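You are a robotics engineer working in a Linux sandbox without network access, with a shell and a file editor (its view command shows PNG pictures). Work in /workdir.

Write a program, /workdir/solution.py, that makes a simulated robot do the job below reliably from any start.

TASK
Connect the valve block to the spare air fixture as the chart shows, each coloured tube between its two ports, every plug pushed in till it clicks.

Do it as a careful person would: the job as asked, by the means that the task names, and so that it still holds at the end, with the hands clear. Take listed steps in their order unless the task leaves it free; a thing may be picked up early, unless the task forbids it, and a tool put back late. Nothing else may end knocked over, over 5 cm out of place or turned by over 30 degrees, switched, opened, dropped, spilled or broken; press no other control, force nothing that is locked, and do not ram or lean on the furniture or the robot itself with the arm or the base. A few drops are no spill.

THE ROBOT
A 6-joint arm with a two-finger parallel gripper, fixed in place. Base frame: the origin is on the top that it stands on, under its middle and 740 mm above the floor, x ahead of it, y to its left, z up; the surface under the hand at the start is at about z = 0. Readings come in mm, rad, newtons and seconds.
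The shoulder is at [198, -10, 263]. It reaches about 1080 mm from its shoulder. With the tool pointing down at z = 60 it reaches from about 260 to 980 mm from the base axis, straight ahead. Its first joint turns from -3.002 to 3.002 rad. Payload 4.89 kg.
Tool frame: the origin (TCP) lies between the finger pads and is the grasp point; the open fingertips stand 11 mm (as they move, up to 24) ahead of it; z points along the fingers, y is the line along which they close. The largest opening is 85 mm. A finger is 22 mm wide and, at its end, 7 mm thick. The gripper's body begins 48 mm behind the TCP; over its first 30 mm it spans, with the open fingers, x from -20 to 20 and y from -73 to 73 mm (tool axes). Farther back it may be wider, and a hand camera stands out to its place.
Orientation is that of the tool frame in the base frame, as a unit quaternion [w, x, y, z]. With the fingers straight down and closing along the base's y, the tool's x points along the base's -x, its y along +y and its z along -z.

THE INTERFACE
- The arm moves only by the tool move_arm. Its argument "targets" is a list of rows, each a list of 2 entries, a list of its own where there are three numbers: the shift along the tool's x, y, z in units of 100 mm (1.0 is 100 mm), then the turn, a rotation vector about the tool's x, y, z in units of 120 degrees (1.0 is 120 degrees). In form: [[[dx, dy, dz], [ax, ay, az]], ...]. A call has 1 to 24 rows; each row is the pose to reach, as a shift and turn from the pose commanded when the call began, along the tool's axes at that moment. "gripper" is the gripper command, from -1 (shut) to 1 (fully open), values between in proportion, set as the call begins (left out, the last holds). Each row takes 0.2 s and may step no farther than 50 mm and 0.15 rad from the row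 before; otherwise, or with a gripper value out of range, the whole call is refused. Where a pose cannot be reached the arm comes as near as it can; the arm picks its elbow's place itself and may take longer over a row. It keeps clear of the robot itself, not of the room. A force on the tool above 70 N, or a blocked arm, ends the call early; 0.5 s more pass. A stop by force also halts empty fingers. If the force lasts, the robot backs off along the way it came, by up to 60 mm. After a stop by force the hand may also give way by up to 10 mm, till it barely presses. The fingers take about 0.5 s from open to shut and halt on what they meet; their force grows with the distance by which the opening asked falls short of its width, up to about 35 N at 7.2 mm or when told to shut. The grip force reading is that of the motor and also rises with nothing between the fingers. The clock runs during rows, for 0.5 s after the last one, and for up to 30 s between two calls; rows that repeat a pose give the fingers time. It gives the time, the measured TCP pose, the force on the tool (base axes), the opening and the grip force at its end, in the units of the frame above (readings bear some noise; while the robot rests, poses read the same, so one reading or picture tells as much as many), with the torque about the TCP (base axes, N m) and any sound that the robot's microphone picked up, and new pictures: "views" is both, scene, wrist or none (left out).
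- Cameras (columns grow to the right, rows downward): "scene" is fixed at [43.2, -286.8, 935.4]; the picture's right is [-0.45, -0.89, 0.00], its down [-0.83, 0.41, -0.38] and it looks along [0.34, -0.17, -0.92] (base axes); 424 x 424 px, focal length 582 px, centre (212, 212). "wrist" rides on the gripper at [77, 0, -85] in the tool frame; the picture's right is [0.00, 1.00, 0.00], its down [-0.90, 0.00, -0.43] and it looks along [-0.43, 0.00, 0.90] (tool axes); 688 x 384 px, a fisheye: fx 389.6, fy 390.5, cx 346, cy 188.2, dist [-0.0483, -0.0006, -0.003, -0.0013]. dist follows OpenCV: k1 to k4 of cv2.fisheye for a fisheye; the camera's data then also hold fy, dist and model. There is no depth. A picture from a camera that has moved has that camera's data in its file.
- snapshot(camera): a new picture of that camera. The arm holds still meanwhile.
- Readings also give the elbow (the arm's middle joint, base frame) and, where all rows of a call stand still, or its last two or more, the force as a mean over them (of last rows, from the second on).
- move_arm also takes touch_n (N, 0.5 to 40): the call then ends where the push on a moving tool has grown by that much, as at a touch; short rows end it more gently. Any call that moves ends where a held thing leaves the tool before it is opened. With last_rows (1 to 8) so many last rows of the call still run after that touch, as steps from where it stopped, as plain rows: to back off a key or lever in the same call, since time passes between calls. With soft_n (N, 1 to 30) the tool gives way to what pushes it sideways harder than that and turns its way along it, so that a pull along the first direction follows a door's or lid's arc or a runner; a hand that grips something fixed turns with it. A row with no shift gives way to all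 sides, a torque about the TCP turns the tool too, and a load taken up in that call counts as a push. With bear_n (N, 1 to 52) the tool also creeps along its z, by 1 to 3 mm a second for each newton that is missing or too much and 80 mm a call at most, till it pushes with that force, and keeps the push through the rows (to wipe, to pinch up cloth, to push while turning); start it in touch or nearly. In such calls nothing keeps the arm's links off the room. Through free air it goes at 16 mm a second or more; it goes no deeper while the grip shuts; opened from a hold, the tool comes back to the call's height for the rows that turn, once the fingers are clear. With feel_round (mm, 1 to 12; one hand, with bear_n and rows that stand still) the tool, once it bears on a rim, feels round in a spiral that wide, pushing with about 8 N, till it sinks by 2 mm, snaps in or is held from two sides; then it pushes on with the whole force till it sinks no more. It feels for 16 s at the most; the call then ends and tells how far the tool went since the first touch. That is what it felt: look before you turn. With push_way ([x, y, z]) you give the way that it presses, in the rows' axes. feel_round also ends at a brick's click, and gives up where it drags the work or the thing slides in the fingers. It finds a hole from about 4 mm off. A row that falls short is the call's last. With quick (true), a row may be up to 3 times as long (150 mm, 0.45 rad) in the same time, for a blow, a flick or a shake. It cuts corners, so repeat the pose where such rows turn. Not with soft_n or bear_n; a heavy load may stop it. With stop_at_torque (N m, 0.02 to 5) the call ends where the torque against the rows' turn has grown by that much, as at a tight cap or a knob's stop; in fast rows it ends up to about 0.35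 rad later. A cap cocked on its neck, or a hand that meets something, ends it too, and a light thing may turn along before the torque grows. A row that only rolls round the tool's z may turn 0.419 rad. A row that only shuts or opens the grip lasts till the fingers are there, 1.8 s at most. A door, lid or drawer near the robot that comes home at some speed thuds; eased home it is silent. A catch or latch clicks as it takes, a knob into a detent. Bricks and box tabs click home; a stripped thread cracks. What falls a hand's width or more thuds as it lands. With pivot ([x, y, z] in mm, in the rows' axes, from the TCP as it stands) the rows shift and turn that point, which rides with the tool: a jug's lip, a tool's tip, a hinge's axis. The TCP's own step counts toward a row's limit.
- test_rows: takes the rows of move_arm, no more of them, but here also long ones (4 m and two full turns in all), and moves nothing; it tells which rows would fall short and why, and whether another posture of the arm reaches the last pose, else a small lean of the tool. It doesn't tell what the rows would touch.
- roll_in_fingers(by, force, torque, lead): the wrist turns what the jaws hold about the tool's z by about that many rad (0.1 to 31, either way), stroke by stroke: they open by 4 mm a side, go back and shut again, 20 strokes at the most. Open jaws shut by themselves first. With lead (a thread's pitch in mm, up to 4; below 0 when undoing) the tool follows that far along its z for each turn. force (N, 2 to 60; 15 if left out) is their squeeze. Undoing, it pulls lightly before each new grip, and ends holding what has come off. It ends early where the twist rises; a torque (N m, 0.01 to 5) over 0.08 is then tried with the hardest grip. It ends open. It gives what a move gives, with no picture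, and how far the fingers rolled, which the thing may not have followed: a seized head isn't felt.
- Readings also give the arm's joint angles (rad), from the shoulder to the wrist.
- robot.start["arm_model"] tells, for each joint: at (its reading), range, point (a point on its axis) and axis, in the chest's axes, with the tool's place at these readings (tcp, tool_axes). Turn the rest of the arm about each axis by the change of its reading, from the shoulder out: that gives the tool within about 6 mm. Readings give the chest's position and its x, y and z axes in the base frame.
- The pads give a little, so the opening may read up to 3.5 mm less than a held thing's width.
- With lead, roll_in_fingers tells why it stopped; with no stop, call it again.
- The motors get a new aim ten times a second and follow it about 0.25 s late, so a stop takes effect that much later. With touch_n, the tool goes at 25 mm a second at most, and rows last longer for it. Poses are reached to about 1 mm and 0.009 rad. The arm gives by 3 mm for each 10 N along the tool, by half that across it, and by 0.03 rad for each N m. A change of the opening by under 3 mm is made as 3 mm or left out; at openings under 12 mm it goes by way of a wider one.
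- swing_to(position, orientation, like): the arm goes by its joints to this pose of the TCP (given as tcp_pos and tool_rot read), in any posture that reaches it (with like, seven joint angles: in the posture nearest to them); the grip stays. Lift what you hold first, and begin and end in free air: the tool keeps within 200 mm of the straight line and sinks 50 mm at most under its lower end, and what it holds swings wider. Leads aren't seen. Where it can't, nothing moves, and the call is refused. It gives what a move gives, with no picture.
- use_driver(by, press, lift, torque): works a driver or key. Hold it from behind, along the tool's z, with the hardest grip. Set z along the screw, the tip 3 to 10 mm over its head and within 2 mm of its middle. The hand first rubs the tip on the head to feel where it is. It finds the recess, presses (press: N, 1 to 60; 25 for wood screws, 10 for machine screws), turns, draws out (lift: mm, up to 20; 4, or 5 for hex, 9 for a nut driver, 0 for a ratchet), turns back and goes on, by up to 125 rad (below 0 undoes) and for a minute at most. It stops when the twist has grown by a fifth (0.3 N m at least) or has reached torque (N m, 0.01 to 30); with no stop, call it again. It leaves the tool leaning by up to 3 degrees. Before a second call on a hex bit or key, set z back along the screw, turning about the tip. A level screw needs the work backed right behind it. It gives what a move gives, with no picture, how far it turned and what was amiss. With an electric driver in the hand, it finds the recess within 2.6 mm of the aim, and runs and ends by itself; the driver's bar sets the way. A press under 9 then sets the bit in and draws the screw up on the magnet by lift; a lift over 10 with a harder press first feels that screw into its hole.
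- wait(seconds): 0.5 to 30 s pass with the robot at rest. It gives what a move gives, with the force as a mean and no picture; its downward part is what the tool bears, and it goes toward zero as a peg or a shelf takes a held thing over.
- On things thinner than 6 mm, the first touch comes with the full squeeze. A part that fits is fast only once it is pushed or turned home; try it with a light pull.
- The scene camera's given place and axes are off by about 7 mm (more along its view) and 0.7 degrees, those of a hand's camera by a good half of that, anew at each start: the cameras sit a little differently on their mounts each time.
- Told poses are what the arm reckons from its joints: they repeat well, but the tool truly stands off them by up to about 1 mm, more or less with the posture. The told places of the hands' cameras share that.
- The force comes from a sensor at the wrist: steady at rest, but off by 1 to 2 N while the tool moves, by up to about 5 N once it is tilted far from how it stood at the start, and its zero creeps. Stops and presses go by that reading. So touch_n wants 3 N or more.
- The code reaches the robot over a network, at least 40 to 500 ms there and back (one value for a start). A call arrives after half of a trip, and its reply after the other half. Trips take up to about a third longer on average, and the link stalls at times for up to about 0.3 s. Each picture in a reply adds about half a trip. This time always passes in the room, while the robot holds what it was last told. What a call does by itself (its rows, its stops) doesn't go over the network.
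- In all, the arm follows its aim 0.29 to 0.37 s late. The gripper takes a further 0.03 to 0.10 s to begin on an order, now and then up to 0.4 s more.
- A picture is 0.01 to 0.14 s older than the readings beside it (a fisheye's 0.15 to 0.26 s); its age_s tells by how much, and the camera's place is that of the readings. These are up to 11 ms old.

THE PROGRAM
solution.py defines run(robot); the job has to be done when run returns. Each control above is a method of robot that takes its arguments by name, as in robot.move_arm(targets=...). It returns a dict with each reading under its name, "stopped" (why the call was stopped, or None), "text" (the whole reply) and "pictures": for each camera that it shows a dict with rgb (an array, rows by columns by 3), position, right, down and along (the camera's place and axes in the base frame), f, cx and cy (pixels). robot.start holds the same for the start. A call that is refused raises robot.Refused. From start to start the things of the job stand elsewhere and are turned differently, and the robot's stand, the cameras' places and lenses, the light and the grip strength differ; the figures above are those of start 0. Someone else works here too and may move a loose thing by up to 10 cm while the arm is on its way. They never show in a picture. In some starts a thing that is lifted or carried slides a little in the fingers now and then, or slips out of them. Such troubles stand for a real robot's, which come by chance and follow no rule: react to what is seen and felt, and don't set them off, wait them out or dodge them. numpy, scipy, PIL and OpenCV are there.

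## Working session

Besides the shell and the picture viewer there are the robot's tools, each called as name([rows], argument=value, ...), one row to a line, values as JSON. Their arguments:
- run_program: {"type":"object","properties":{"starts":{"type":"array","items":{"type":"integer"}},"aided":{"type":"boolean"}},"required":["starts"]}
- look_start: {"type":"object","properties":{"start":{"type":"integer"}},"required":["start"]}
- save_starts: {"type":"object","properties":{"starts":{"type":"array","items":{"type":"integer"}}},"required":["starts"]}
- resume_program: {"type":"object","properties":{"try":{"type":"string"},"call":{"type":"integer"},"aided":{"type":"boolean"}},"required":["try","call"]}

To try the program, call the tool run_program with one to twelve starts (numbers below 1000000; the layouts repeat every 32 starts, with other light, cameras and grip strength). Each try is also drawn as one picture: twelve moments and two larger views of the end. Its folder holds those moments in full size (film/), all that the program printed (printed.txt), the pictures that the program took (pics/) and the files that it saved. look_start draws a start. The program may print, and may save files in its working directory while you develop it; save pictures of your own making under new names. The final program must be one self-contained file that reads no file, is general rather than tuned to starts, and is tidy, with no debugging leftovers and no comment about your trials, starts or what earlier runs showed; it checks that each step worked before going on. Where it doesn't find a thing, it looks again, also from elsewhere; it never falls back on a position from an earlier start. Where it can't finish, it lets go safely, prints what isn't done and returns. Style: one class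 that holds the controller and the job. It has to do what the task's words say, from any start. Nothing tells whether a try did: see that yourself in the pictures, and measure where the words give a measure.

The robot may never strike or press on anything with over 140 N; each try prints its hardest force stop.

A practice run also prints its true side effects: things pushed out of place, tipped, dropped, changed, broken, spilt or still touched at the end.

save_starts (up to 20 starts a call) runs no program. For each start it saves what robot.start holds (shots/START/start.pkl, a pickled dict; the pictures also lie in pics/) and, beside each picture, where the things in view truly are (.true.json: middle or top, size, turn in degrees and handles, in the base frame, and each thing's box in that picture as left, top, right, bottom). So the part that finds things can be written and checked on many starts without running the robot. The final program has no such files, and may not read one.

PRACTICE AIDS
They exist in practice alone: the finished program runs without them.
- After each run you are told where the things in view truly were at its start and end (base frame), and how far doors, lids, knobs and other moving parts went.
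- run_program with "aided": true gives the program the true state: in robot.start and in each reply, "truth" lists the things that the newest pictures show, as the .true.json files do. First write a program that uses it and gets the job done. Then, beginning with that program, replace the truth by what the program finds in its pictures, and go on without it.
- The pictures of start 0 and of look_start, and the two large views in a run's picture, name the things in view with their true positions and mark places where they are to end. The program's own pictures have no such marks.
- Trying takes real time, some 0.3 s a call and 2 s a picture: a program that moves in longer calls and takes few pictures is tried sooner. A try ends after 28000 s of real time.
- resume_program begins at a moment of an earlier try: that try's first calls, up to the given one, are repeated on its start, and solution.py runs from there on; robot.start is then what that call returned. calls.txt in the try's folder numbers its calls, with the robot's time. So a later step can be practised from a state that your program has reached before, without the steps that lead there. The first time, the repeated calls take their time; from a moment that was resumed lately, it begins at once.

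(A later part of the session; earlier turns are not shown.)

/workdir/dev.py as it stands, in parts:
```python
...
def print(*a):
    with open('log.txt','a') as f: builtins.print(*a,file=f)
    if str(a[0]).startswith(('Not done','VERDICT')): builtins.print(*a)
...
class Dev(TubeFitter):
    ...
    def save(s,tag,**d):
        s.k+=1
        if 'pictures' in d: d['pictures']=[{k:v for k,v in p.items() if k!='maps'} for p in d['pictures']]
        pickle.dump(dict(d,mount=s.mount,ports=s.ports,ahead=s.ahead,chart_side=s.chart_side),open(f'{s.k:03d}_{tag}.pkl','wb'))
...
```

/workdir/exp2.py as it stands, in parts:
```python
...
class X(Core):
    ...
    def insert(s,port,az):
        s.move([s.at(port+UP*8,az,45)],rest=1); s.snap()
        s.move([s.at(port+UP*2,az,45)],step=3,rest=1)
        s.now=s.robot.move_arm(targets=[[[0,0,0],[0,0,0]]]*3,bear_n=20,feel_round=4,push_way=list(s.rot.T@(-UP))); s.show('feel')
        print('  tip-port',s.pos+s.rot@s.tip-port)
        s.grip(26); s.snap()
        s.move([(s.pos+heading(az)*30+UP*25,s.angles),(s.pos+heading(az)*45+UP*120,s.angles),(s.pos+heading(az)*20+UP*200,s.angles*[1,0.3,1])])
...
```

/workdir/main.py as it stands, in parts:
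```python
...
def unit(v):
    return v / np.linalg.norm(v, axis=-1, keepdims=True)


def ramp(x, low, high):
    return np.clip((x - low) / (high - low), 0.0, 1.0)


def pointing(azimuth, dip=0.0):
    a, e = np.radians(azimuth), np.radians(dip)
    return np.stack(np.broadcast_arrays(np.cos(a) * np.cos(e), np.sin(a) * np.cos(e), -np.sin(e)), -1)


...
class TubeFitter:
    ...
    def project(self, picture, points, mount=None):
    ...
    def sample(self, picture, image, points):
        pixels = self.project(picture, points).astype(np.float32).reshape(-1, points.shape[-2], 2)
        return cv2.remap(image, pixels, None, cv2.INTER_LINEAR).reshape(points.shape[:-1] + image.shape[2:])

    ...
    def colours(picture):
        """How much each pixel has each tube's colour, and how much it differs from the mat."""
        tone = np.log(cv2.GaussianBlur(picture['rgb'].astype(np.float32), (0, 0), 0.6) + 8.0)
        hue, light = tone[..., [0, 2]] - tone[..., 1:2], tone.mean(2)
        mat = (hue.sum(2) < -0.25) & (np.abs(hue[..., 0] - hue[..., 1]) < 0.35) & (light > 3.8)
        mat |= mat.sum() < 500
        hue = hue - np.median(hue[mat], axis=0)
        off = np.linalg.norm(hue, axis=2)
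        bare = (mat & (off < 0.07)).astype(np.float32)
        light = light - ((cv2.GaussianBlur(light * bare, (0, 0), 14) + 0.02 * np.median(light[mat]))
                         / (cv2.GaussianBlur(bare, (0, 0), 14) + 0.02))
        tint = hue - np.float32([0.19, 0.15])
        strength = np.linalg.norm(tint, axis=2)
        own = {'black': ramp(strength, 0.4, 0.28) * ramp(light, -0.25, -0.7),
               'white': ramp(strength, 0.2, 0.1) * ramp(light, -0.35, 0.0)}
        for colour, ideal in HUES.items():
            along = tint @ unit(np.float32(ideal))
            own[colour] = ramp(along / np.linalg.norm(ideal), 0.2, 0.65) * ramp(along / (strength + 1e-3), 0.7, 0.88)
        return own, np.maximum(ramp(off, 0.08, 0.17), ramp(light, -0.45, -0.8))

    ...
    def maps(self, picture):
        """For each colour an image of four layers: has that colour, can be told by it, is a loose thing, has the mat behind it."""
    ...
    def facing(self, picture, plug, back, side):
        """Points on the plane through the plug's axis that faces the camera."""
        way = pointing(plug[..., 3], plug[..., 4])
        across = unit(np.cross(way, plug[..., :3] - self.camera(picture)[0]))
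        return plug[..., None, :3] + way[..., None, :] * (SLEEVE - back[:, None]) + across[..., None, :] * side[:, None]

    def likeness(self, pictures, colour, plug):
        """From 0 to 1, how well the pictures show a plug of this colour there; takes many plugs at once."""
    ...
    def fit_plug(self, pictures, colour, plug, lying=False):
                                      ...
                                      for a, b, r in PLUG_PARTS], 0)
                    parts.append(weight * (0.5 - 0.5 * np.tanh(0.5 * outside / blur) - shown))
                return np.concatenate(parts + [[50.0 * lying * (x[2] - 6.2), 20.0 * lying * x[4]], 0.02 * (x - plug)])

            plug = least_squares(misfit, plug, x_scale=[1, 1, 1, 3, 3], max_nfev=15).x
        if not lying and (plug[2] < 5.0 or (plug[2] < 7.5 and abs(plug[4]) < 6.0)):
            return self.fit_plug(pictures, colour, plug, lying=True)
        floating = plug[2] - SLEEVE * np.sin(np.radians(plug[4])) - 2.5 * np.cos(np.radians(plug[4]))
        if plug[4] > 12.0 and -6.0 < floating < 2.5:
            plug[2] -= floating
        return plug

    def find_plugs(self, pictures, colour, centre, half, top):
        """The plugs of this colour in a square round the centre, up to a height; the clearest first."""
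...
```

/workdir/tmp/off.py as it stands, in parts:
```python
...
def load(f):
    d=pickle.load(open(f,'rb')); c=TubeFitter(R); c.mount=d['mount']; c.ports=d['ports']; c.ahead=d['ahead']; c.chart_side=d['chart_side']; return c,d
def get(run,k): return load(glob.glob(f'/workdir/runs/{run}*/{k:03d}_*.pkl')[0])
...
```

View /workdir/tmp/a.png

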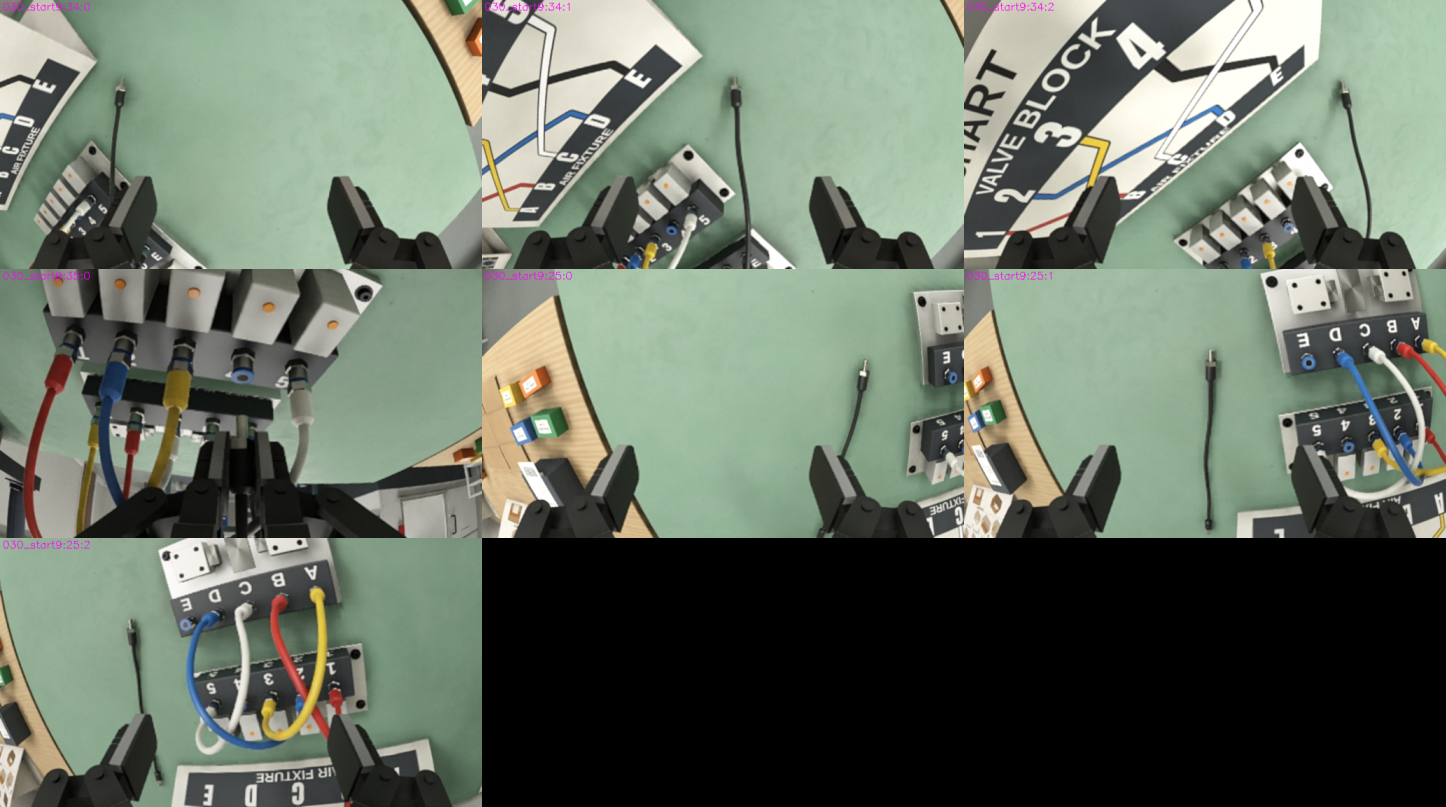

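```bash
cd /workdir && cat tmp/off.py; cat > tmp/z1.py <<'E'
import sys; sys.path.insert(0,'/workdir/tmp')
from off import *
rows=[]
for run,k,pl in (('030_start9',34,[452,-747,16]),('030_start9',25,[281,-731,6])):
    c,d=get(run,k); a=[];b=[]
    for p in d['pictures']:
        x,y=c.project(p,np.array([pl],float))[0].astype(int)
        x=max(x,30);y=max(y,30)
        m=c.maps(p)['black']
        a.append(cv2.resize(p['rgb'][y-30:y+30,x-30:x+30],None,fx=4,fy=4,interpolation=cv2.INTER_CUBIC))
        b.append(cv2.resize((m[y-30:y+30,x-30:x+30,:3]*[255,0,255]).astype(np.uint8),None,fx=4,fy=4,interpolation=cv2.INTER_NEAREST))
    rows.append(np.hstack(a+b))
Image.fromarray(np.vstack(rows)).save('tmp/a.png')
E
python3 tmp/z1.py
```

```text
import sys,pickle,glob,importlib; sys.path.insert(0,'/workdir')
import numpy as np, cv2
from PIL import Image
import main
from main import *
np.set_printoptions(precision=1,suppress=True,linewidth=200)
class R: start=pickle.load(open('/workdir/shots/0/start.pkl','rb'))
def load(f):
    d=pickle.load(open(f,'rb')); c=TubeFitter(R); c.mount=d['mount']; c.ports=d['ports']; c.ahead=d['ahead']; c.chart_side=d['chart_side']; return c,d
def get(run,k): return load(glob.glob(f'/workdir/runs/{run}*/{k:03d}_*.pkl')[0])
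def crop(c,p,img,pt,h=45,z=4):
    u,v=c.project(p,np.array([pt]))[0]
    M=np.float32([[z,0,z*(h-u)],[0,z,z*(h-v)]])
    return cv2.warpAffine(img,M,(2*h*z,2*h*z),flags=cv2.INTER_CUBIC)
```

View /workdir/tmp/a.png

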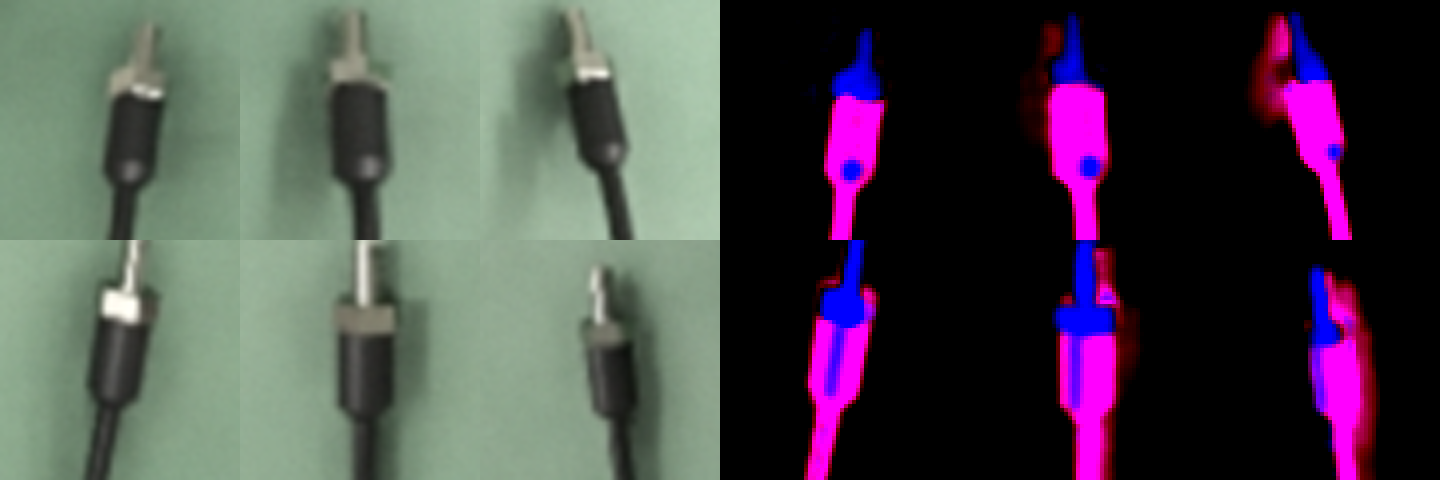

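```bash
cd /workdir && cat tmp/t7.py | head -40; ls runs/*/*_find.pkl | wc -l; python3 - <<'E'
import pickle,glob
d=pickle.load(open(glob.glob('/workdir/runs/030_start9/034_*.pkl')[0],'rb'))
print([t for t in d['pictures'][1]['truth'] if 'black' in t['name']])
E
```

```text
import sys,time; sys.path.insert(0,'/workdir/tmp')
from off import *
def check(f):
    c,d=load(f); col=d['colour']
    if len(sys.argv)>2 and col not in sys.argv[2]: return
    if len(d['pictures'])<2: return
    t=time.time(); r=c.find_plugs(d['pictures'],col,d['centre'],d['half'],d['top']); t=time.time()-t
    T={tuple(t['centre']):t for p in d['pictures'] for t in p['truth'] or [] if t['name']==col+' plug' and t.get('tilt',0)>8 and np.abs(np.array(t['centre'])-d['centre'])[:2].max()<d['half']}
    out=''
    for p in r:
        ce=p[:3]+8*pointing(*p[3:]); k=min(T,key=lambda k:np.linalg.norm(ce-k)) if T else None
        if k and np.linalg.norm(ce-k)<12: out+=' %.2f e%s d%.0f'%(c.likeness(d['pictures'],col,p),ce-k,abs(p[4])-abs(90-T[k]['tilt'])); T={a:b for a,b in T.items() if np.linalg.norm(ce-a)>12}
        else: out+=' FALSE %.2f %s'%(c.likeness(d['pictures'],col,p),p.round())
    return '%s %s %d %.1fs %s %s'%(f.split('/')[-2][:3]+f.split('/')[-2][9:]+'/'+f.split('/')[-1][:3],col,d['half'],t,out,'MISS '+str(list(T)) if T else '')
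from multiprocessing import Pool
fs=[f for g in sys.argv[1].split(',') for f in sorted(glob.glob(f'/workdir/runs/{g}*/*_find.pkl'))]
with Pool(2) as P:
    for l in P.imap(check,fs):
        if l: print(l)
493
[{'name': 'black air tube', 'centre': [359.0, -676.0, 79.0], 'corners': [[444.0, -740.0, 21.0], [444.0, -740.0, 21.0], [280.0, -617.0, 78.0], [279.0, -617.0, 85.0]], 'top_z': 112.0}, {'name': 'black plug', 'centre': [457.0, -750.0, 12.0], 'size': [14.0, 12.0, 40.0], 'yaw': -136.0, 'tilt': 60, 'foot_top_z': [-5.0, 29.0]}, {'name': 'black plug', 'centre': [280.0, -617.0, 59.0], 'size': [14.0, 12.0, 40.0], 'yaw': -105.0, 'tilt': 1, 'foot_top_z': [39.0, 79.0]}]
```

```bash
cd /workdir && cat > tmp/z2.py <<'E'
import sys; sys.path.insert(0,'/workdir/tmp')
from off import *
import matplotlib
E
python3 -c "import matplotlib" 2>&1; cat > tmp/z2.py <<'E'
import sys; sys.path.insert(0,'/workdir/tmp')
from off import *
def parts(picture):
    tone = np.log(cv2.GaussianBlur(picture['rgb'].astype(np.float32), (0, 0), 0.6) + 8.0)
    hue, light = tone[..., [0, 2]] - tone[..., 1:2], tone.mean(2)
    mat = (hue.sum(2) < -0.25) & (np.abs(hue[..., 0] - hue[..., 1]) < 0.35) & (light > 3.8)
    m=np.median(hue[mat], axis=0); hue = hue - m
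    off = np.linalg.norm(hue, axis=2)
    bare = (mat & (off < 0.07)).astype(np.float32)
    light = light - ((cv2.GaussianBlur(light * bare, (0, 0), 14) + 0.02 * np.median(light[mat]))/ (cv2.GaussianBlur(bare, (0, 0), 14) + 0.02))
    return hue,light,m
seen=set()
for f in sorted(glob.glob('/workdir/runs/*/*_find.pkl')):
    c,d=load(f)
    if d['colour']!='black' or d['half']>200 or len(d['pictures'])<2: continue
    key=(f.split('/')[-2].split('start')[1],d['half'])
    if key in seen: continue
    r=c.find_plugs(d['pictures'],'black',d['centre'],d['half'],d['top'])
    if not r: continue
    seen.add(key)
    pl=r[0]; S=[];H=[]
    for p in d['pictures']:
        hue,light,m=parts(p); im=np.dstack([hue,light]).astype(np.float32)
        b,s=(g.ravel() for g in np.meshgrid(np.arange(24,35.),np.arange(-3,3.1)))
        S.append(c.sample(p,im,c.facing(p,pl,b,s)))
        b,s=(g.ravel() for g in np.meshgrid(np.arange(0,60.),np.r_[-20:-10.5,11:21]))
        x=c.sample(p,im,c.facing(p,pl,b,s)); H.append(x[(x[:,2]<-0.3)])
    S=np.vstack(S);H=np.vstack(H)
    g=lambda x:(x[:,:2]@unit(np.array([.19,.15])))
    q=lambda x:np.percentile(x,[5,50,95]).round(2).tolist() if len(x) else None
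    print(key,'mat',m.round(2).tolist(),'sleeve grey',q(g(S)),'light',q(S[:,2]),'| shadow',len(H),q(g(H)),q(H[:,2]))
E
python3 tmp/z2.py
```

```text
Traceback (most recent call last):
  File "<string>", line 1, in <module>
    import matplotlib
ModuleNotFoundError: No module named 'matplotlib'
('1', 40.0) mat [-0.14000000059604645, -0.20000000298023224] sleeve grey [0.13, 0.2, 0.25] light [-1.29, -0.74, -0.35] | shadow 0 None None
('1', 150.0) mat [-0.14000000059604645, -0.20000000298023224] sleeve grey [0.09, 0.15, 0.21] light [-1.05, -0.84, -0.4] | shadow 15 [-0.08, -0.06, -0.03] [-0.38, -0.33, -0.31]
('0', 40.0) mat [-0.1599999964237213, -0.15000000596046448] sleeve grey [0.16, 0.2, 0.22] light [-1.18, -0.67, -0.31] | shadow 28 [-0.03, -0.01, 0.0] [-0.5, -0.36, -0.31]
('0', 150.0) mat [-0.14000000059604645, -0.14000000059604645] sleeve grey [0.1, 0.15, 0.19] light [-1.1, -0.88, -0.66] | shadow 73 [-0.06, -0.05, -0.02] [-0.43, -0.34, -0.31]
('3', 40.0) mat [-0.17000000178813934, -0.11999999731779099] sleeve grey [0.08, 0.19, 0.22] light [-1.43, -0.85, -0.23] | shadow 0 None None
('3', 150.0) mat [-0.1599999964237213, -0.10999999940395355] sleeve grey [0.08, 0.17, 0.2] light [-1.1, -0.7, -0.21] | shadow 170 [-0.08, -0.0, 0.07] [-0.48, -0.36, -0.3]
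('15', 40.0) mat [-0.12999999523162842, -0.17000000178813934] sleeve grey [0.09, 0.18, 0.2] light [-1.4, -0.82, -0.12] | shadow 0 None None
('15', 150.0) mat [-0.11999999731779099, -0.17000000178813934] sleeve grey [0.09, 0.15, 0.18] light [-1.07, -0.82, -0.7] | shadow 90 [-0.07, -0.04, -0.02] [-0.52, -0.37, -0.31]
('7', 40.0) mat [-0.17000000178813934, -0.12999999523162842] sleeve grey [0.15, 0.19, 0.21] light [-1.21, -0.71, -0.34] | shadow 27 [-0.02, 0.0, 0.09] [-0.89, -0.53, -0.32]
('7', 150.0) mat [-0.1599999964237213, -0.11999999731779099] sleeve grey [0.1, 0.16, 0.19] light [-1.04, -0.77, -0.57] | shadow 81 [-0.05, -0.03, -0.02] [-0.48, -0.38, -0.31]
('10', 40.0) mat [-0.20999999344348907, -0.12999999523162842] sleeve grey [0.12, 0.2, 0.22] light [-1.29, -0.83, -0.26] | shadow 0 None None
('10', 150.0) mat [-0.1899999976158142, -0.11999999731779099] sleeve grey [0.09, 0.16, 0.19] light [-1.13, -0.87, -0.77] | shadow 90 [-0.07, -0.04, -0.01] [-0.52, -0.39, -0.3]
('34', 40.0) mat [-0.1899999976158142, -0.1599999964237213] sleeve grey [0.14, 0.2, 0.23] light [-1.14, -0.78, -0.48] | shadow 0 None None
('34', 150.0) mat [-0.18000000715255737, -0.15000000596046448] sleeve grey [0.1, 0.15, 0.21] light [-1.16, -0.89, -0.73] | shadow 74 [-0.08, -0.04, -0.01] [-0.43, -0.35, -0.3]
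('4', 40.0) mat [-0.20000000298023224, -0.15000000596046448] sleeve grey [0.15, 0.19, 0.21] light [-1.19, -0.78, -0.38] | shadow 0 None None
('4', 150.0) mat [-0.18000000715255737, -0.15000000596046448] sleeve grey [0.11, 0.15, 0.17] light [-1.12, -0.89, -0.77] | shadow 49 [-0.06, -0.05, -0.03] [-0.4, -0.33, -0.3]
('40', 40.0) mat [-0.18000000715255737, -0.11999999731779099] sleeve grey [0.15, 0.2, 0.22] light [-1.22, -0.77, -0.36] | shadow 0 None None
('40', 150.0) mat [-0.17000000178813934, -0.10999999940395355] sleeve grey [0.07, 0.17, 0.19] light [-1.11, -0.85, -0.65] | shadow 129 [-0.07, -0.03, 0.0] [-0.54, -0.38, -0.31]
('5', 40.0) mat [-0.20000000298023224, -0.10000000149011612] sleeve grey [0.12, 0.2, 0.22] light [-1.26, -0.81, -0.34] | shadow 21 [-0.02, -0.01, 0.01] [-0.37, -0.35, -0.31]
('5', 150.0) mat [-0.1899999976158142, -0.10000000149011612] sleeve grey [0.06, 0.16, 0.2] light [-1.13, -0.87, -0.62] | shadow 84 [-0.06, -0.04, -0.02] [-0.55, -0.39, -0.31]
('6', 40.0) mat [-0.12999999523162842, -0.1899999976158142] sleeve grey [0.16, 0.21, 0.22] light [-1.21, -0.79, -0.4] | shadow 0 None None
('6', 150.0) mat [-0.11999999731779099, -0.18000000715255737] sleeve grey [0.1, 0.17, 0.19] light [-1.29, -0.95, -0.83] | shadow 54 [-0.04, -0.03, -0.01] [-0.43, -0.35, -0.3]
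('9', 40.0) mat [-0.17000000178813934, -0.15000000596046448] sleeve grey [0.11, 0.19, 0.21] light [-1.25, -0.9, -0.48] | shadow 9 [-0.05, -0.02, 0.04] [-0.51, -0.39, -0.32]
('9', 150.0) mat [-0.15000000596046448, -0.14000000059604645] sleeve grey [0.07, 0.14, 0.17] light [-1.31, -0.96, -0.84] | shadow 10 [-0.05, -0.04, -0.03] [-0.35, -0.32, -0.3]
```

```bash
cd /workdir && cp main.py tmp/main_v3.py && (time python3 tmp/t7.py 030,020,019 black) > tmp/before.txt 2>&1
python3 - <<'E'
s=open('main.py').read()
s=s.replace("""        tint = hue - np.float32([0.19, 0.15])
        strength = np.linalg.norm(tint, axis=2)
        own = {'black': ramp(strength, 0.4, 0.28) * ramp(light, -0.25, -0.7),""","""        grey = np.float32([0.19, 0.15])
        tint = hue - grey
        strength = np.linalg.norm(tint, axis=2)
        own = {'black': ramp(strength, 0.4, 0.28) * ramp(hue @ unit(grey), 0.0, 0.07) * ramp(light, -0.15, -0.5),""")
s=s.replace("ramp(light, -0.45, -0.8))","ramp(light, -0.55, -0.9))")
s=s.replace("if plug[4] > 12.0 and -6.0 < floating < 2.5:","if plug[4] > 12.0 and floating < 2.5:")
open('main.py','w').write(s)
E
python3 tmp/t7.py 030,020,019 black > tmp/after.txt 2>&1; paste -d'\n' <(cut -c1-150 tmp/before.txt) <(cut -c1-150 tmp/after.txt | sed 's/^/   > /') | head -130
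```

```text
03010/024 black 330 2.7s  0.81 e[-0.3  1.   0.2] d0 0.72 e[0.9 0.5 0.2] d0 
   > 03010/024 black 330 2.0s  0.67 e[-2.2 -0.   0.2] d0 0.50 e[ 3.8 -1.4  0.2] d0 
03010/025 black 40 2.1s  0.61 e[ 0.5 -0.1  0.2] d0 
   > 03010/025 black 40 1.3s  0.86 e[ 1.1 -0.4  0.2] d0 
03010/027 black 150 1.9s  0.62 e[ 1.1 -1.   0.8] d4 
   > 03010/027 black 150 2.2s  0.58 e[ 1.8 -1.7  0.6] d3 
0303/026 black 330 1.6s  0.71 e[-0.1  1.5  0.2] d0 0.67 e[3.7 1.  0.2] d0 
   > 0303/026 black 330 1.4s  0.70 e[2.  0.3 0.2] d0 0.58 e[ 4.1 -1.1  0.2] d0 
0303/027 black 40 1.2s  0.59 e[0.7 0.4 0.2] d0 
   > 0303/027 black 40 1.1s  0.73 e[0.9 0.2 0.2] d0 
0303/029 black 150 1.8s  0.67 e[ 1.2 -0.   0.8] d4 
   > 0303/029 black 150 1.6s  0.77 e[ 1.4 -1.1  0.5] d3 
03034/024 black 330 1.7s  0.81 e[ 0.9 -0.6  0.2] d0 0.73 e[0.1 1.  0.2] d0 
   > 03034/024 black 330 1.7s  0.62 e[-3.2 -1.7  0.2] d0 0.49 e[2.2 0.2 0.2] d0 
03034/025 black 40 0.9s  0.76 e[0.4 0.5 0.2] d0 
   > 03034/025 black 40 1.0s  0.70 e[-1.5 -0.1  0.2] d0 
03034/027 black 150 1.9s  0.72 e[ 0.7 -0.6  0.8] d3 
   > 03034/027 black 150 1.7s  0.50 e[ 1.7 -1.9  1.1] d4 
0304/022 black 330 1.7s  0.66 e[-0.4  0.1  0.2] d0 0.65 e[0.7 1.6 0.2] d0 
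   > 0304/022 black 330 2.0s  0.42 e[-3.5  0.2  0.2] d0 0.41 e[ 2.9 -1.2  0.2] d0 
0304/023 black 40 1.4s  0.64 e[1.3 0.2 0.2] d0 
   > 0304/023 black 40 1.1s  0.83 e[ 1.8 -0.2  0.2] d0 
0304/025 black 150 1.7s  0.69 e[1.1 0.1 1.1] d4 
   > 0304/025 black 150 1.9s  0.56 e[ 1.4 -0.7  1.2] d4 
03040/022 black 330 2.1s  0.77 e[0.4 2.  0.2] d0 0.71 e[-1.6  1.5  0.2] d0 
   > 03040/022 black 330 1.2s  0.65 e[-4.4 -0.   0.2] d0 0.56 e[0.9 0.6 0.2] d0 
03040/023 black 40 0.8s  0.68 e[-0.9  1.1  0.2] d0 
   > 03040/023 black 40 1.3s  0.84 e[-0.8  0.8  0.2] d0 
03040/025 black 150 1.9s  0.49 e[0.4 0.3 1.2] d5 
   > 03040/025 black 150 2.0s  0.58 e[ 0.9 -0.8  1. ] d4 
0305/048 black 330 1.6s  0.76 e[3.1 3.5 0.2] d0 0.70 e[-1.4  4.   0.2] d0 
   > 0305/048 black 330 1.6s  0.62 e[1.9 2.9 0.2] d0 0.46 e[2.7 1.5 0.2] d0 
0305/049 black 40 1.0s  0.50 e[-0.6  2.6  0.2] d0 
   > 0305/049 black 40 1.2s  0.78 e[-0.3  2.   0.2] d0 
0305/051 black 150 1.9s  0.50 e[0.6 1.8 1.1] d5 
   > 0305/051 black 150 1.7s  0.64 e[1.3 0.7 0.6] d4 
0306/022 black 330 1.7s  0.75 e[0.  1.4 0.2] d0 0.70 e[-1.8  3.2  0.2] d0 
   > 0306/022 black 330 1.7s  0.66 e[-3.8 -0.4  0.2] d0 0.45 e[1.3 1.6 0.2] d0 
0306/023 black 40 1.1s  0.68 e[-1.   1.4  0.2] d0 
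   > 0306/023 black 40 1.3s  0.84 e[-0.8  1.   0.2] d0 
0306/025 black 150 2.1s  0.77 e[-0.5  1.1 -5.2] d5 
   > 0306/025 black 150 1.8s  0.45 e[0.4 0.2 0.8] d3 
0309/024 black 330 1.7s  0.69 e[0.2 3.6 0.2] d0 0.60 e[ 1.8 -0.1  0.2] d0 
   > 0309/024 black 330 1.2s  0.53 e[-0.1 -0.8  0.2] d0 MISS [(550.0, -809.0, 6.0)]
0309/025 black 40 1.1s  MISS [(273.0, -730.0, 6.0)]
   > 0309/025 black 40 1.1s  0.57 e[-1.5  1.2  0.2] d0 
0309/026 black 330 4.0s  0.60 e[0.5 5.9 7.9] d3 0.56 e[ 3.6 -1.9  2.1] d17 
   > 0309/026 black 330 2.7s  0.52 e[ 1.1 -2.2  2.1] d16 MISS [(550.0, -809.0, 6.0)]
0309/027 black 40 0.8s  0.66 e[0.2 0.3 0.2] d0 
   > 0309/027 black 40 1.3s  0.82 e[ 0.4 -0.4  0.2] d0 
0309/028 black 40 1.0s  MISS [(273.0, -730.0, 6.0)]
   > 0309/028 black 40 0.7s  0.52 e[-1.3  1.1  0.2] d0 
0309/029 black 330 3.5s  0.68 e[-0.6  3.5  2.7] d18 0.55 e[ 4.2 -1.7  2. ] d16 
   > 0309/029 black 330 2.3s  0.58 e[ 2.1 -2.   2. ] d16 MISS [(550.0, -809.0, 6.0)]
0309/030 black 40 0.9s  0.40 e[-0.5  0.6  0.2] d0 
   > 0309/030 black 40 1.1s  0.52 e[-1.6  0.5  0.2] d0 
0309/032 black 150 1.4s  0.74 e[ 1.  -0.8 -5.3] d3 
   > 0309/032 black 150 1.7s  0.42 e[-4.8  3.1  1.3] d3 
0309/034 black 150 1.6s  0.67 e[ 0.3 -0.6 -5.3] d3 
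   > 0309/034 black 150 1.3s  0.41 e[ 1.1 -1.3  0.7] d2 
0309/036 black 150 2.0s  0.71 e[ 1.  -0.4 -5.5] d3 
   > 0309/036 black 150 1.3s  0.39 e[ 1.5 -1.4  0.8] d2 
0309/038 black 150 1.7s  0.37 e[ 0.3 -0.7  1.1] d3 
   > 0309/038 black 150 1.4s  MISS [(456.0, -750.0, 12.0)]
0309/039 black 150 2.3s  0.56 e[ 1.5 -3.3 -7.4] d3 
   > 0309/039 black 150 2.1s  MISS [(456.0, -750.0, 12.0)]
0309/040 black 40 0.7s  0.68 e[-0.1 -0.8 -5.1] d3 
   > 0309/040 black 40 0.7s  0.43 e[ 0.6 -1.6  0.8] d2 
0309/042 black 150 1.6s  0.70 e[ 0.4 -0.6 -5.3] d3 
   > 0309/042 black 150 1.7s  0.37 e[ 1.4 -1.8  0.7] d2 
0309/044 black 150 1.6s  0.69 e[-0.  -0.7 -5.2] d3 
   > 0309/044 black 150 1.7s  0.40 e[ 1.1 -1.9  0.7] d2 
0309/046 black 150 1.4s  0.64 e[ 0.3 -0.4 -5.3] d3 
   > 0309/046 black 150 1.5s  0.38 e[ 1.  -1.4  0.9] d2 
0309/048 black 150 1.7s  0.44 e[ 0.3 -0.4  1. ] d3 
   > 0309/048 black 150 1.7s  0.39 e[ 1.1 -1.7  0.8] d2 
0200/034 black 330 1.6s  0.92 e[1.2 0.5 0.2] d0 0.78 e[0.3 0.1 0.2] d0 
   > 0200/034 black 330 1.6s  0.72 e[-3.5  0.9  0.2] d0 0.62 e[ 3.5 -0.9  0.2] d0 
0200/035 black 40 0.9s  0.71 e[-0.4  0.4  0.2] d0 
   > 0200/035 black 40 1.3s  0.73 e[-2.6  0.4  0.2] d0 
0200/038 black 150 1.8s  0.66 e[ 0.4 -0.3  1.2] d3 
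   > 0200/038 black 150 1.9s  0.43 e[ 0.9 -1.5  1.3] d3 
02015/030 black 330 1.4s  0.63 e[1.2 2.5 0.2] d0 0.62 e[ 3.8 -0.1  0.2] d0 
   > 02015/030 black 330 1.6s  0.65 e[ 1.7 -0.2  0.2] d0 0.48 e[ 4.8 -0.6  0.2] d0 
02015/031 black 40 1.1s  0.56 e[ 0.2 -0.2  0.2] d0 
   > 02015/031 black 40 1.0s  0.58 e[ 1.6 -1.1  0.2] d0 
02015/034 black 150 1.9s  0.56 e[ 1.  -0.9  1.3] d4 
   > 02015/034 black 150 1.9s  0.52 e[ 1.7 -1.9  1.1] d3 
0203/052 black 330 1.4s  0.71 e[0.7 1.  0.2] d0 0.67 e[2.8 1.7 0.2] d0 
   > 0203/052 black 330 1.3s  0.60 e[1.3 0.9 0.2] d0 0.52 e[ 5.  -1.8  0.2] d0 
0203/053 black 40 1.0s  0.59 e[0.8 0.  0.2] d0 
   > 0203/053 black 40 1.3s  0.76 e[ 1.1 -0.1  0.2] d0 
0203/056 black 150 2.0s  0.55 e[2.  0.4 0.8] d4 
   > 0203/056 black 150 1.7s  0.65 e[ 2.5 -0.6  0.4] d3 
0207/066 black 330 1.1s  0.75 e[-0.2  1.7  0.2] d0 0.73 e[0.3 1.9 0.2] d0 
   > 0207/066 black 330 0.7s  0.63 e[-1.9 -1.1  0.2] d0 0.36 e[ 6.  -0.8  0.2] d0 
0207/067 black 40 0.6s  0.78 e[0.9 0.5 0.2] d0 
   > 0207/067 black 40 0.8s  0.93 e[1.4 0.4 0.2] d0 
0207/070 black 150 1.4s  0.48 e[1.5 0.1 1.7] d4 
   > 0207/070 black 150 1.9s  0.54 e[ 1.9 -1.2  1.4] d3 


real	0m41.571s

user	1m16.820s

sys	0m3.874s
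```

```bash
cd /workdir && cat > tmp/t8.py <<'E'
import sys,time; sys.path.insert(0,'/workdir/tmp')
from off import *
import re
src=open('/workdir/main.py').read()
OLD=re.search(r"own = \{'black': (.*),\n",src).group(1)
def check(a):
    f,expr=a
    ns={}; exec(src.replace(OLD,expr),ns)
    c,d=load(f); c.__class__=ns['TubeFitter']; col='black'
    r=c.find_plugs(d['pictures'],col,d['centre'],d['half'],d['top'])
    T={tuple(t['centre']):t for p in d['pictures'] for t in p['truth'] or [] if t['name']==col+' plug' and t.get('tilt',0)>8 and np.abs(np.array(t['centre'])-d['centre'])[:2].max()<d['half']}
    out=[];fl=0
    for p in r:
        ce=p[:3]+8*pointing(*p[3:]); k=min(T,key=lambda k:np.linalg.norm(ce-k)) if T else None
        if k and np.linalg.norm(ce-k)<12:
            e=ce-k; w=pointing(p[3]); out.append((d['half'],c.likeness(d['pictures'],col,p),e@w,np.cross(w,e)[2],e[2])); T={a:b for a,b in T.items() if np.linalg.norm(ce-a)>12}
        else: fl+=1
    return out,fl,len(T)
from multiprocessing import Pool
fs=[]
for f in [f for g in '030,020,019'.split(',') for f in sorted(glob.glob(f'/workdir/runs/{g}*/*_find.pkl'))]:
    d=pickle.load(open(f,'rb'))
    if d['colour']=='black' and len(d['pictures'])>1: fs.append(f)
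with Pool(2) as P:
  for expr in sys.argv[1:]:
    R=P.map(check,[(f,expr) for f in fs]); A=np.array([x for r in R for x in r[0]])
    print(expr,'false',sum(r[1] for r in R),'miss',sum(r[2] for r in R))
    for h in (330,40,150):
        B=A[A[:,0]==h]; print('   ',h,len(B),'score mean %.2f min %.2f'%(B[:,1].mean(),B[:,1].min()),'bias',B[:,2:].mean(0),'sd',B[:,2:].std(0),'max',np.abs(B[:,2:]).max(0))
E
S="ramp(strength, 0.4, 0.28)"; G="hue @ unit(grey)"
python3 tmp/t8.py "$S*ramp(light,-0.25,-0.7)" "$S*ramp(3*np.minimum($G,0.03)-light,0.3,0.75)" "$S*ramp(4*np.minimum($G,0.0)-light,0.25,0.7)" "$S*ramp(4*np.minimum($G,0.05)-light,0.4,0.8)" "$S*ramp(2*np.minimum($G,0.1)-light,0.4,0.8)" "$S*ramp(light,-0.35,-0.7)"
```

```text
ramp(strength, 0.4, 0.28)*ramp(light,-0.25,-0.7) false 0 miss 5
    330 28 score mean 0.70 min 0.54 bias [-1.4  0.5  0.5] sd [1.4 2.  0.7] max [4.8 3.9 2.8]
    40 14 score mean 0.61 min 0.39 bias [0.1 0.3 0.2] sd [0.7 0.8 0.2] max [1.3 2.3 0.9]
    150 17 score mean 0.53 min 0.35 bias [0.7 0.2 0.9] sd [0.6 0.7 0.2] max [1.6 1.7 1.6]
ramp(strength, 0.4, 0.28)*ramp(3*np.minimum(hue @ unit(grey),0.03)-light,0.3,0.75) false 0 miss 1
    330 28 score mean 0.76 min 0.59 bias [-1.1  0.4  0.6] sd [1.6 1.8 0.9] max [4.7 3.8 3.7]
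    40 16 score mean 0.67 min 0.39 bias [0.2 0.1 0.2] sd [0.7 0.9 0.2] max [1.3 2.3 0.8]
    150 19 score mean 0.60 min 0.44 bias [0.9 0.1 0.9] sd [0.6 0.6 0.2] max [1.7 1.5 1.4]
ramp(strength, 0.4, 0.28)*ramp(4*np.minimum(hue @ unit(grey),0.0)-light,0.25,0.7) false 0 miss 2
    330 28 score mean 0.72 min 0.54 bias [-1.   0.4  0.6] sd [1.5 1.8 1.1] max [4.6 3.8 4.2]
    40 15 score mean 0.64 min 0.38 bias [0.2 0.2 0.2] sd [0.7 0.9 0.2] max [1.3 2.3 0.9]
    150 19 score mean 0.58 min 0.41 bias [0.9 0.2 0.9] sd [0.6 0.6 0.2] max [1.8 1.6 1.5]
ramp(strength, 0.4, 0.28)*ramp(4*np.minimum(hue @ unit(grey),0.05)-light,0.4,0.8) false 0 miss 1
    330 28 score mean 0.78 min 0.55 bias [-0.7  0.4  0.7] sd [1.7 1.6 1.2] max [4.5 3.6 4.9]
    40 16 score mean 0.72 min 0.43 bias [0.3 0.1 0.2] sd [0.7 0.9 0.2] max [1.2 2.3 0.8]
    150 19 score mean 0.62 min 0.41 bias [1.  0.1 0.8] sd [0.6 0.6 0.2] max [1.8 1.5 1.4]
ramp(strength, 0.4, 0.28)*ramp(2*np.minimum(hue @ unit(grey),0.1)-light,0.4,0.8) false 0 miss 2
    330 28 score mean 0.76 min 0.44 bias [-0.4  0.4  0.7] sd [1.5 1.7 1.3] max [3.8 3.6 5.5]
    40 16 score mean 0.70 min 0.38 bias [0.5 0.1 0.2] sd [0.7 0.9 0.2] max [1.3 2.3 0.8]
    150 18 score mean 0.59 min 0.41 bias [0.6 0.1 0.8] sd [1.8 0.6 0.2] max [6.4 1.5 1.4]
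ramp(strength, 0.4, 0.28)*ramp(light,-0.35,-0.7) false 0 miss 7
    330 27 score mean 0.69 min 0.38 bias [-0.5  0.4  0.5] sd [1.2 1.9 1. ] max [3.6 3.9 4.8]
    40 14 score mean 0.62 min 0.37 bias [0.5 0.3 0.2] sd [0.8 0.8 0.2] max [1.6 2.3 0.9]
    150 16 score mean 0.54 min 0.35 bias [1.  0.2 0.9] sd [0.6 0.7 0.2] max [1.9 1.7 1.5]
```

```bash
cd /workdir && python3 - <<'E'
s=open('main.py').read()
s=s.replace("ramp(strength, 0.4, 0.28) * ramp(hue @ unit(grey), 0.0, 0.07) * ramp(light, -0.15, -0.5)","ramp(strength, 0.4, 0.28) * ramp(4.0 * np.minimum(hue @ unit(grey), 0.05) - light, 0.4, 0.8)")
open('main.py','w').write(s)
E
cat > tmp/st.py <<'E'
import re,glob,sys,numpy as np
np.set_printoptions(precision=1,suppress=True,linewidth=200)
R={45:[],35:[]}
for f in sorted(glob.glob(f'/workdir/runs/{sys.argv[1]}*/log.txt')):
    sl=None
    L=open(f).read().split('\n')
    for i,l in enumerate(L):
        m=re.search(r'take True.*slant (\S+) kind \(\S+ (\S+), (\S+)\)',l)
        if m: sl=float(m.group(1)); kind=m.group(2,3)
        if 'UNPLUG' in l: sl=None
        m=re.search(r'inhand over.*\[(.*)\] tilt (\d+)',l)
        if m and sl in R:
            e=np.array(m.group(1).split(),float); s=np.radians(sl)
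            perp=e@[np.cos(s),0,-np.sin(s)]; al=e@[np.sin(s),0,np.cos(s)]
            rest=[x for x in L[i+1:i+30] if 'pull dz' not in x]
            k=next((j for j,x in enumerate(rest) if x.startswith('  push')),None)
            if k is None: continue
            p=re.search(r'push (\w+).*az (\S+) tip-port \[(.*)\] ang \[(.*)\]',rest[k])
            az=np.radians(float(p.group(2))); tp=np.array(p.group(3).split(),float); ang=np.array(p.group(4).split(),float)
            R[sl].append([perp,e[1],al,int(m.group(2)),k,p.group(1)=='True',tp[:2]@[np.cos(az),np.sin(az)],tp[:2]@[-np.sin(az),np.cos(az)],tp[2],ang[1]-sl,float(kind[0]),float(kind[1])])
for k,A in R.items():
    A=np.array(A); print(k,len(A),'perp y along tilt calls ok back side z dlean spin skew'); 
    g=(A[:,4]==1)&(A[:,5]==1); print('clean',g.sum(),'mean',A[g].mean(0),'sd',A[g].std(0)); print(A[~g])
E
python3 tmp/st.py 030
```

```text
45 48 perp y along tilt calls ok back side z dlean spin skew
clean 34 mean [ -1.3   0.1   0.4   1.4   1.    1.   -0.2   0.3 -13.3   3.5   0.    0. ] sd [0.8 0.5 0.7 0.9 0.  0.  1.4 0.6 1.2 1.5 0.  0. ]
[[ -1.3  -0.2   0.1   0.    3.    1.   -0.2  -0.5 -16.4   4.4   0.    0. ]
 [ -1.   -0.4   2.4   1.    2.    1.   -0.2   1.  -16.4   2.9   0.    0. ]
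 [ -0.3  -0.5   2.8   2.    5.    0.   -1.9   0.6  -2.1   1.8   0.    0. ]
 [ -1.8   0.1   2.1   1.    4.    0.   -1.7   0.3  -2.3   0.5   0.    0. ]
 [ -1.1  -0.1   3.9   1.   13.    0.   -4.2   0.2  -4.4   1.4   0.    0. ]
 [ -0.2  -0.4   3.7   1.   14.    0.    1.    0.4  -0.5  -0.7   0.    0. ]
 [ -0.6  -1.4   3.1   1.   12.    0.    0.1   0.2  -5.5   0.2   0.    0. ]
 [  0.4  -0.3   2.3   1.   12.    0.   -1.1   0.2  -1.    0.5   0.    0. ]
 [ -1.2  -0.3   2.3   1.   12.    0.    0.8  -0.2  -0.3   0.7   0.    0. ]
 [ -0.4  -0.5   2.5   0.   12.    0.   -0.8   0.5  -0.7   1.    0.    0. ]
 [ -0.4  -0.4   2.5   5.    1.    0.    0.5   0.4   7.9   0.6   0.    0. ]
 [ -1.2  -0.7   2.9   1.   10.    0.   -1.4  -0.   -0.3   0.7   0.    0. ]
 [ -1.   -0.8   4.    2.    4.    0.   -0.8   0.2  -4.8  -0.1   0.    0. ]
 [ -0.4  -0.7   3.7   0.   12.    0.   -0.9   0.4  -0.4   0.8   0.    0. ]]
35 45 perp y along tilt calls ok back side z dlean spin skew
clean 34 mean [ -0.9  -0.1   0.5   3.6   1.    1.   -0.3  -0.2 -13.2   3.2  -1.8   0. ] sd [0.9 0.4 1.  1.1 0.  0.  0.9 0.5 1.2 0.8 7.1 0. ]
[[  0.5  -0.1   0.2   6.    4.    0.    1.4   0.6  -2.7   0.2 -15.   22. ]
 [ -0.5  -0.7   1.    4.    2.    1.    0.1   0.7 -12.9   2.5   0.    0. ]
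 [  0.9   0.    1.7   4.    2.    1.   -2.1  -0.9 -13.2   2.5   0.    0. ]
 [  4.3   0.2  -1.5   6.    3.    1.   -5.3  -1.1 -15.6   1.8   0.    0. ]
 [  2.9   0.4  -4.5   3.    5.    0.   -4.5  -0.6 -10.2   1.2   0.    0. ]
 [  2.8  -0.4  -4.4   4.   10.    0.   -3.8  -0.5  -3.4   1.1   0.    0. ]
 [  2.9   0.1  -4.5   4.   10.    0.   -4.   -0.5  -3.7   1.3   0.    0. ]
 [  3.4   0.2  -3.8   3.    4.    0.   12.9   0.  -19.4   2.1   0.    0. ]
 [  3.4   0.3  -4.7   4.   10.    0.   -3.9  -0.2  -2.9   1.8   0.    0. ]
 [  3.3   0.1  -4.4   3.   10.    0.   -4.2  -0.5  -3.    1.6   0.    0. ]
 [  3.3  -0.3  -3.4   4.   10.    0.   -3.9  -0.3  -3.8   0.4   0.    0. ]]
```

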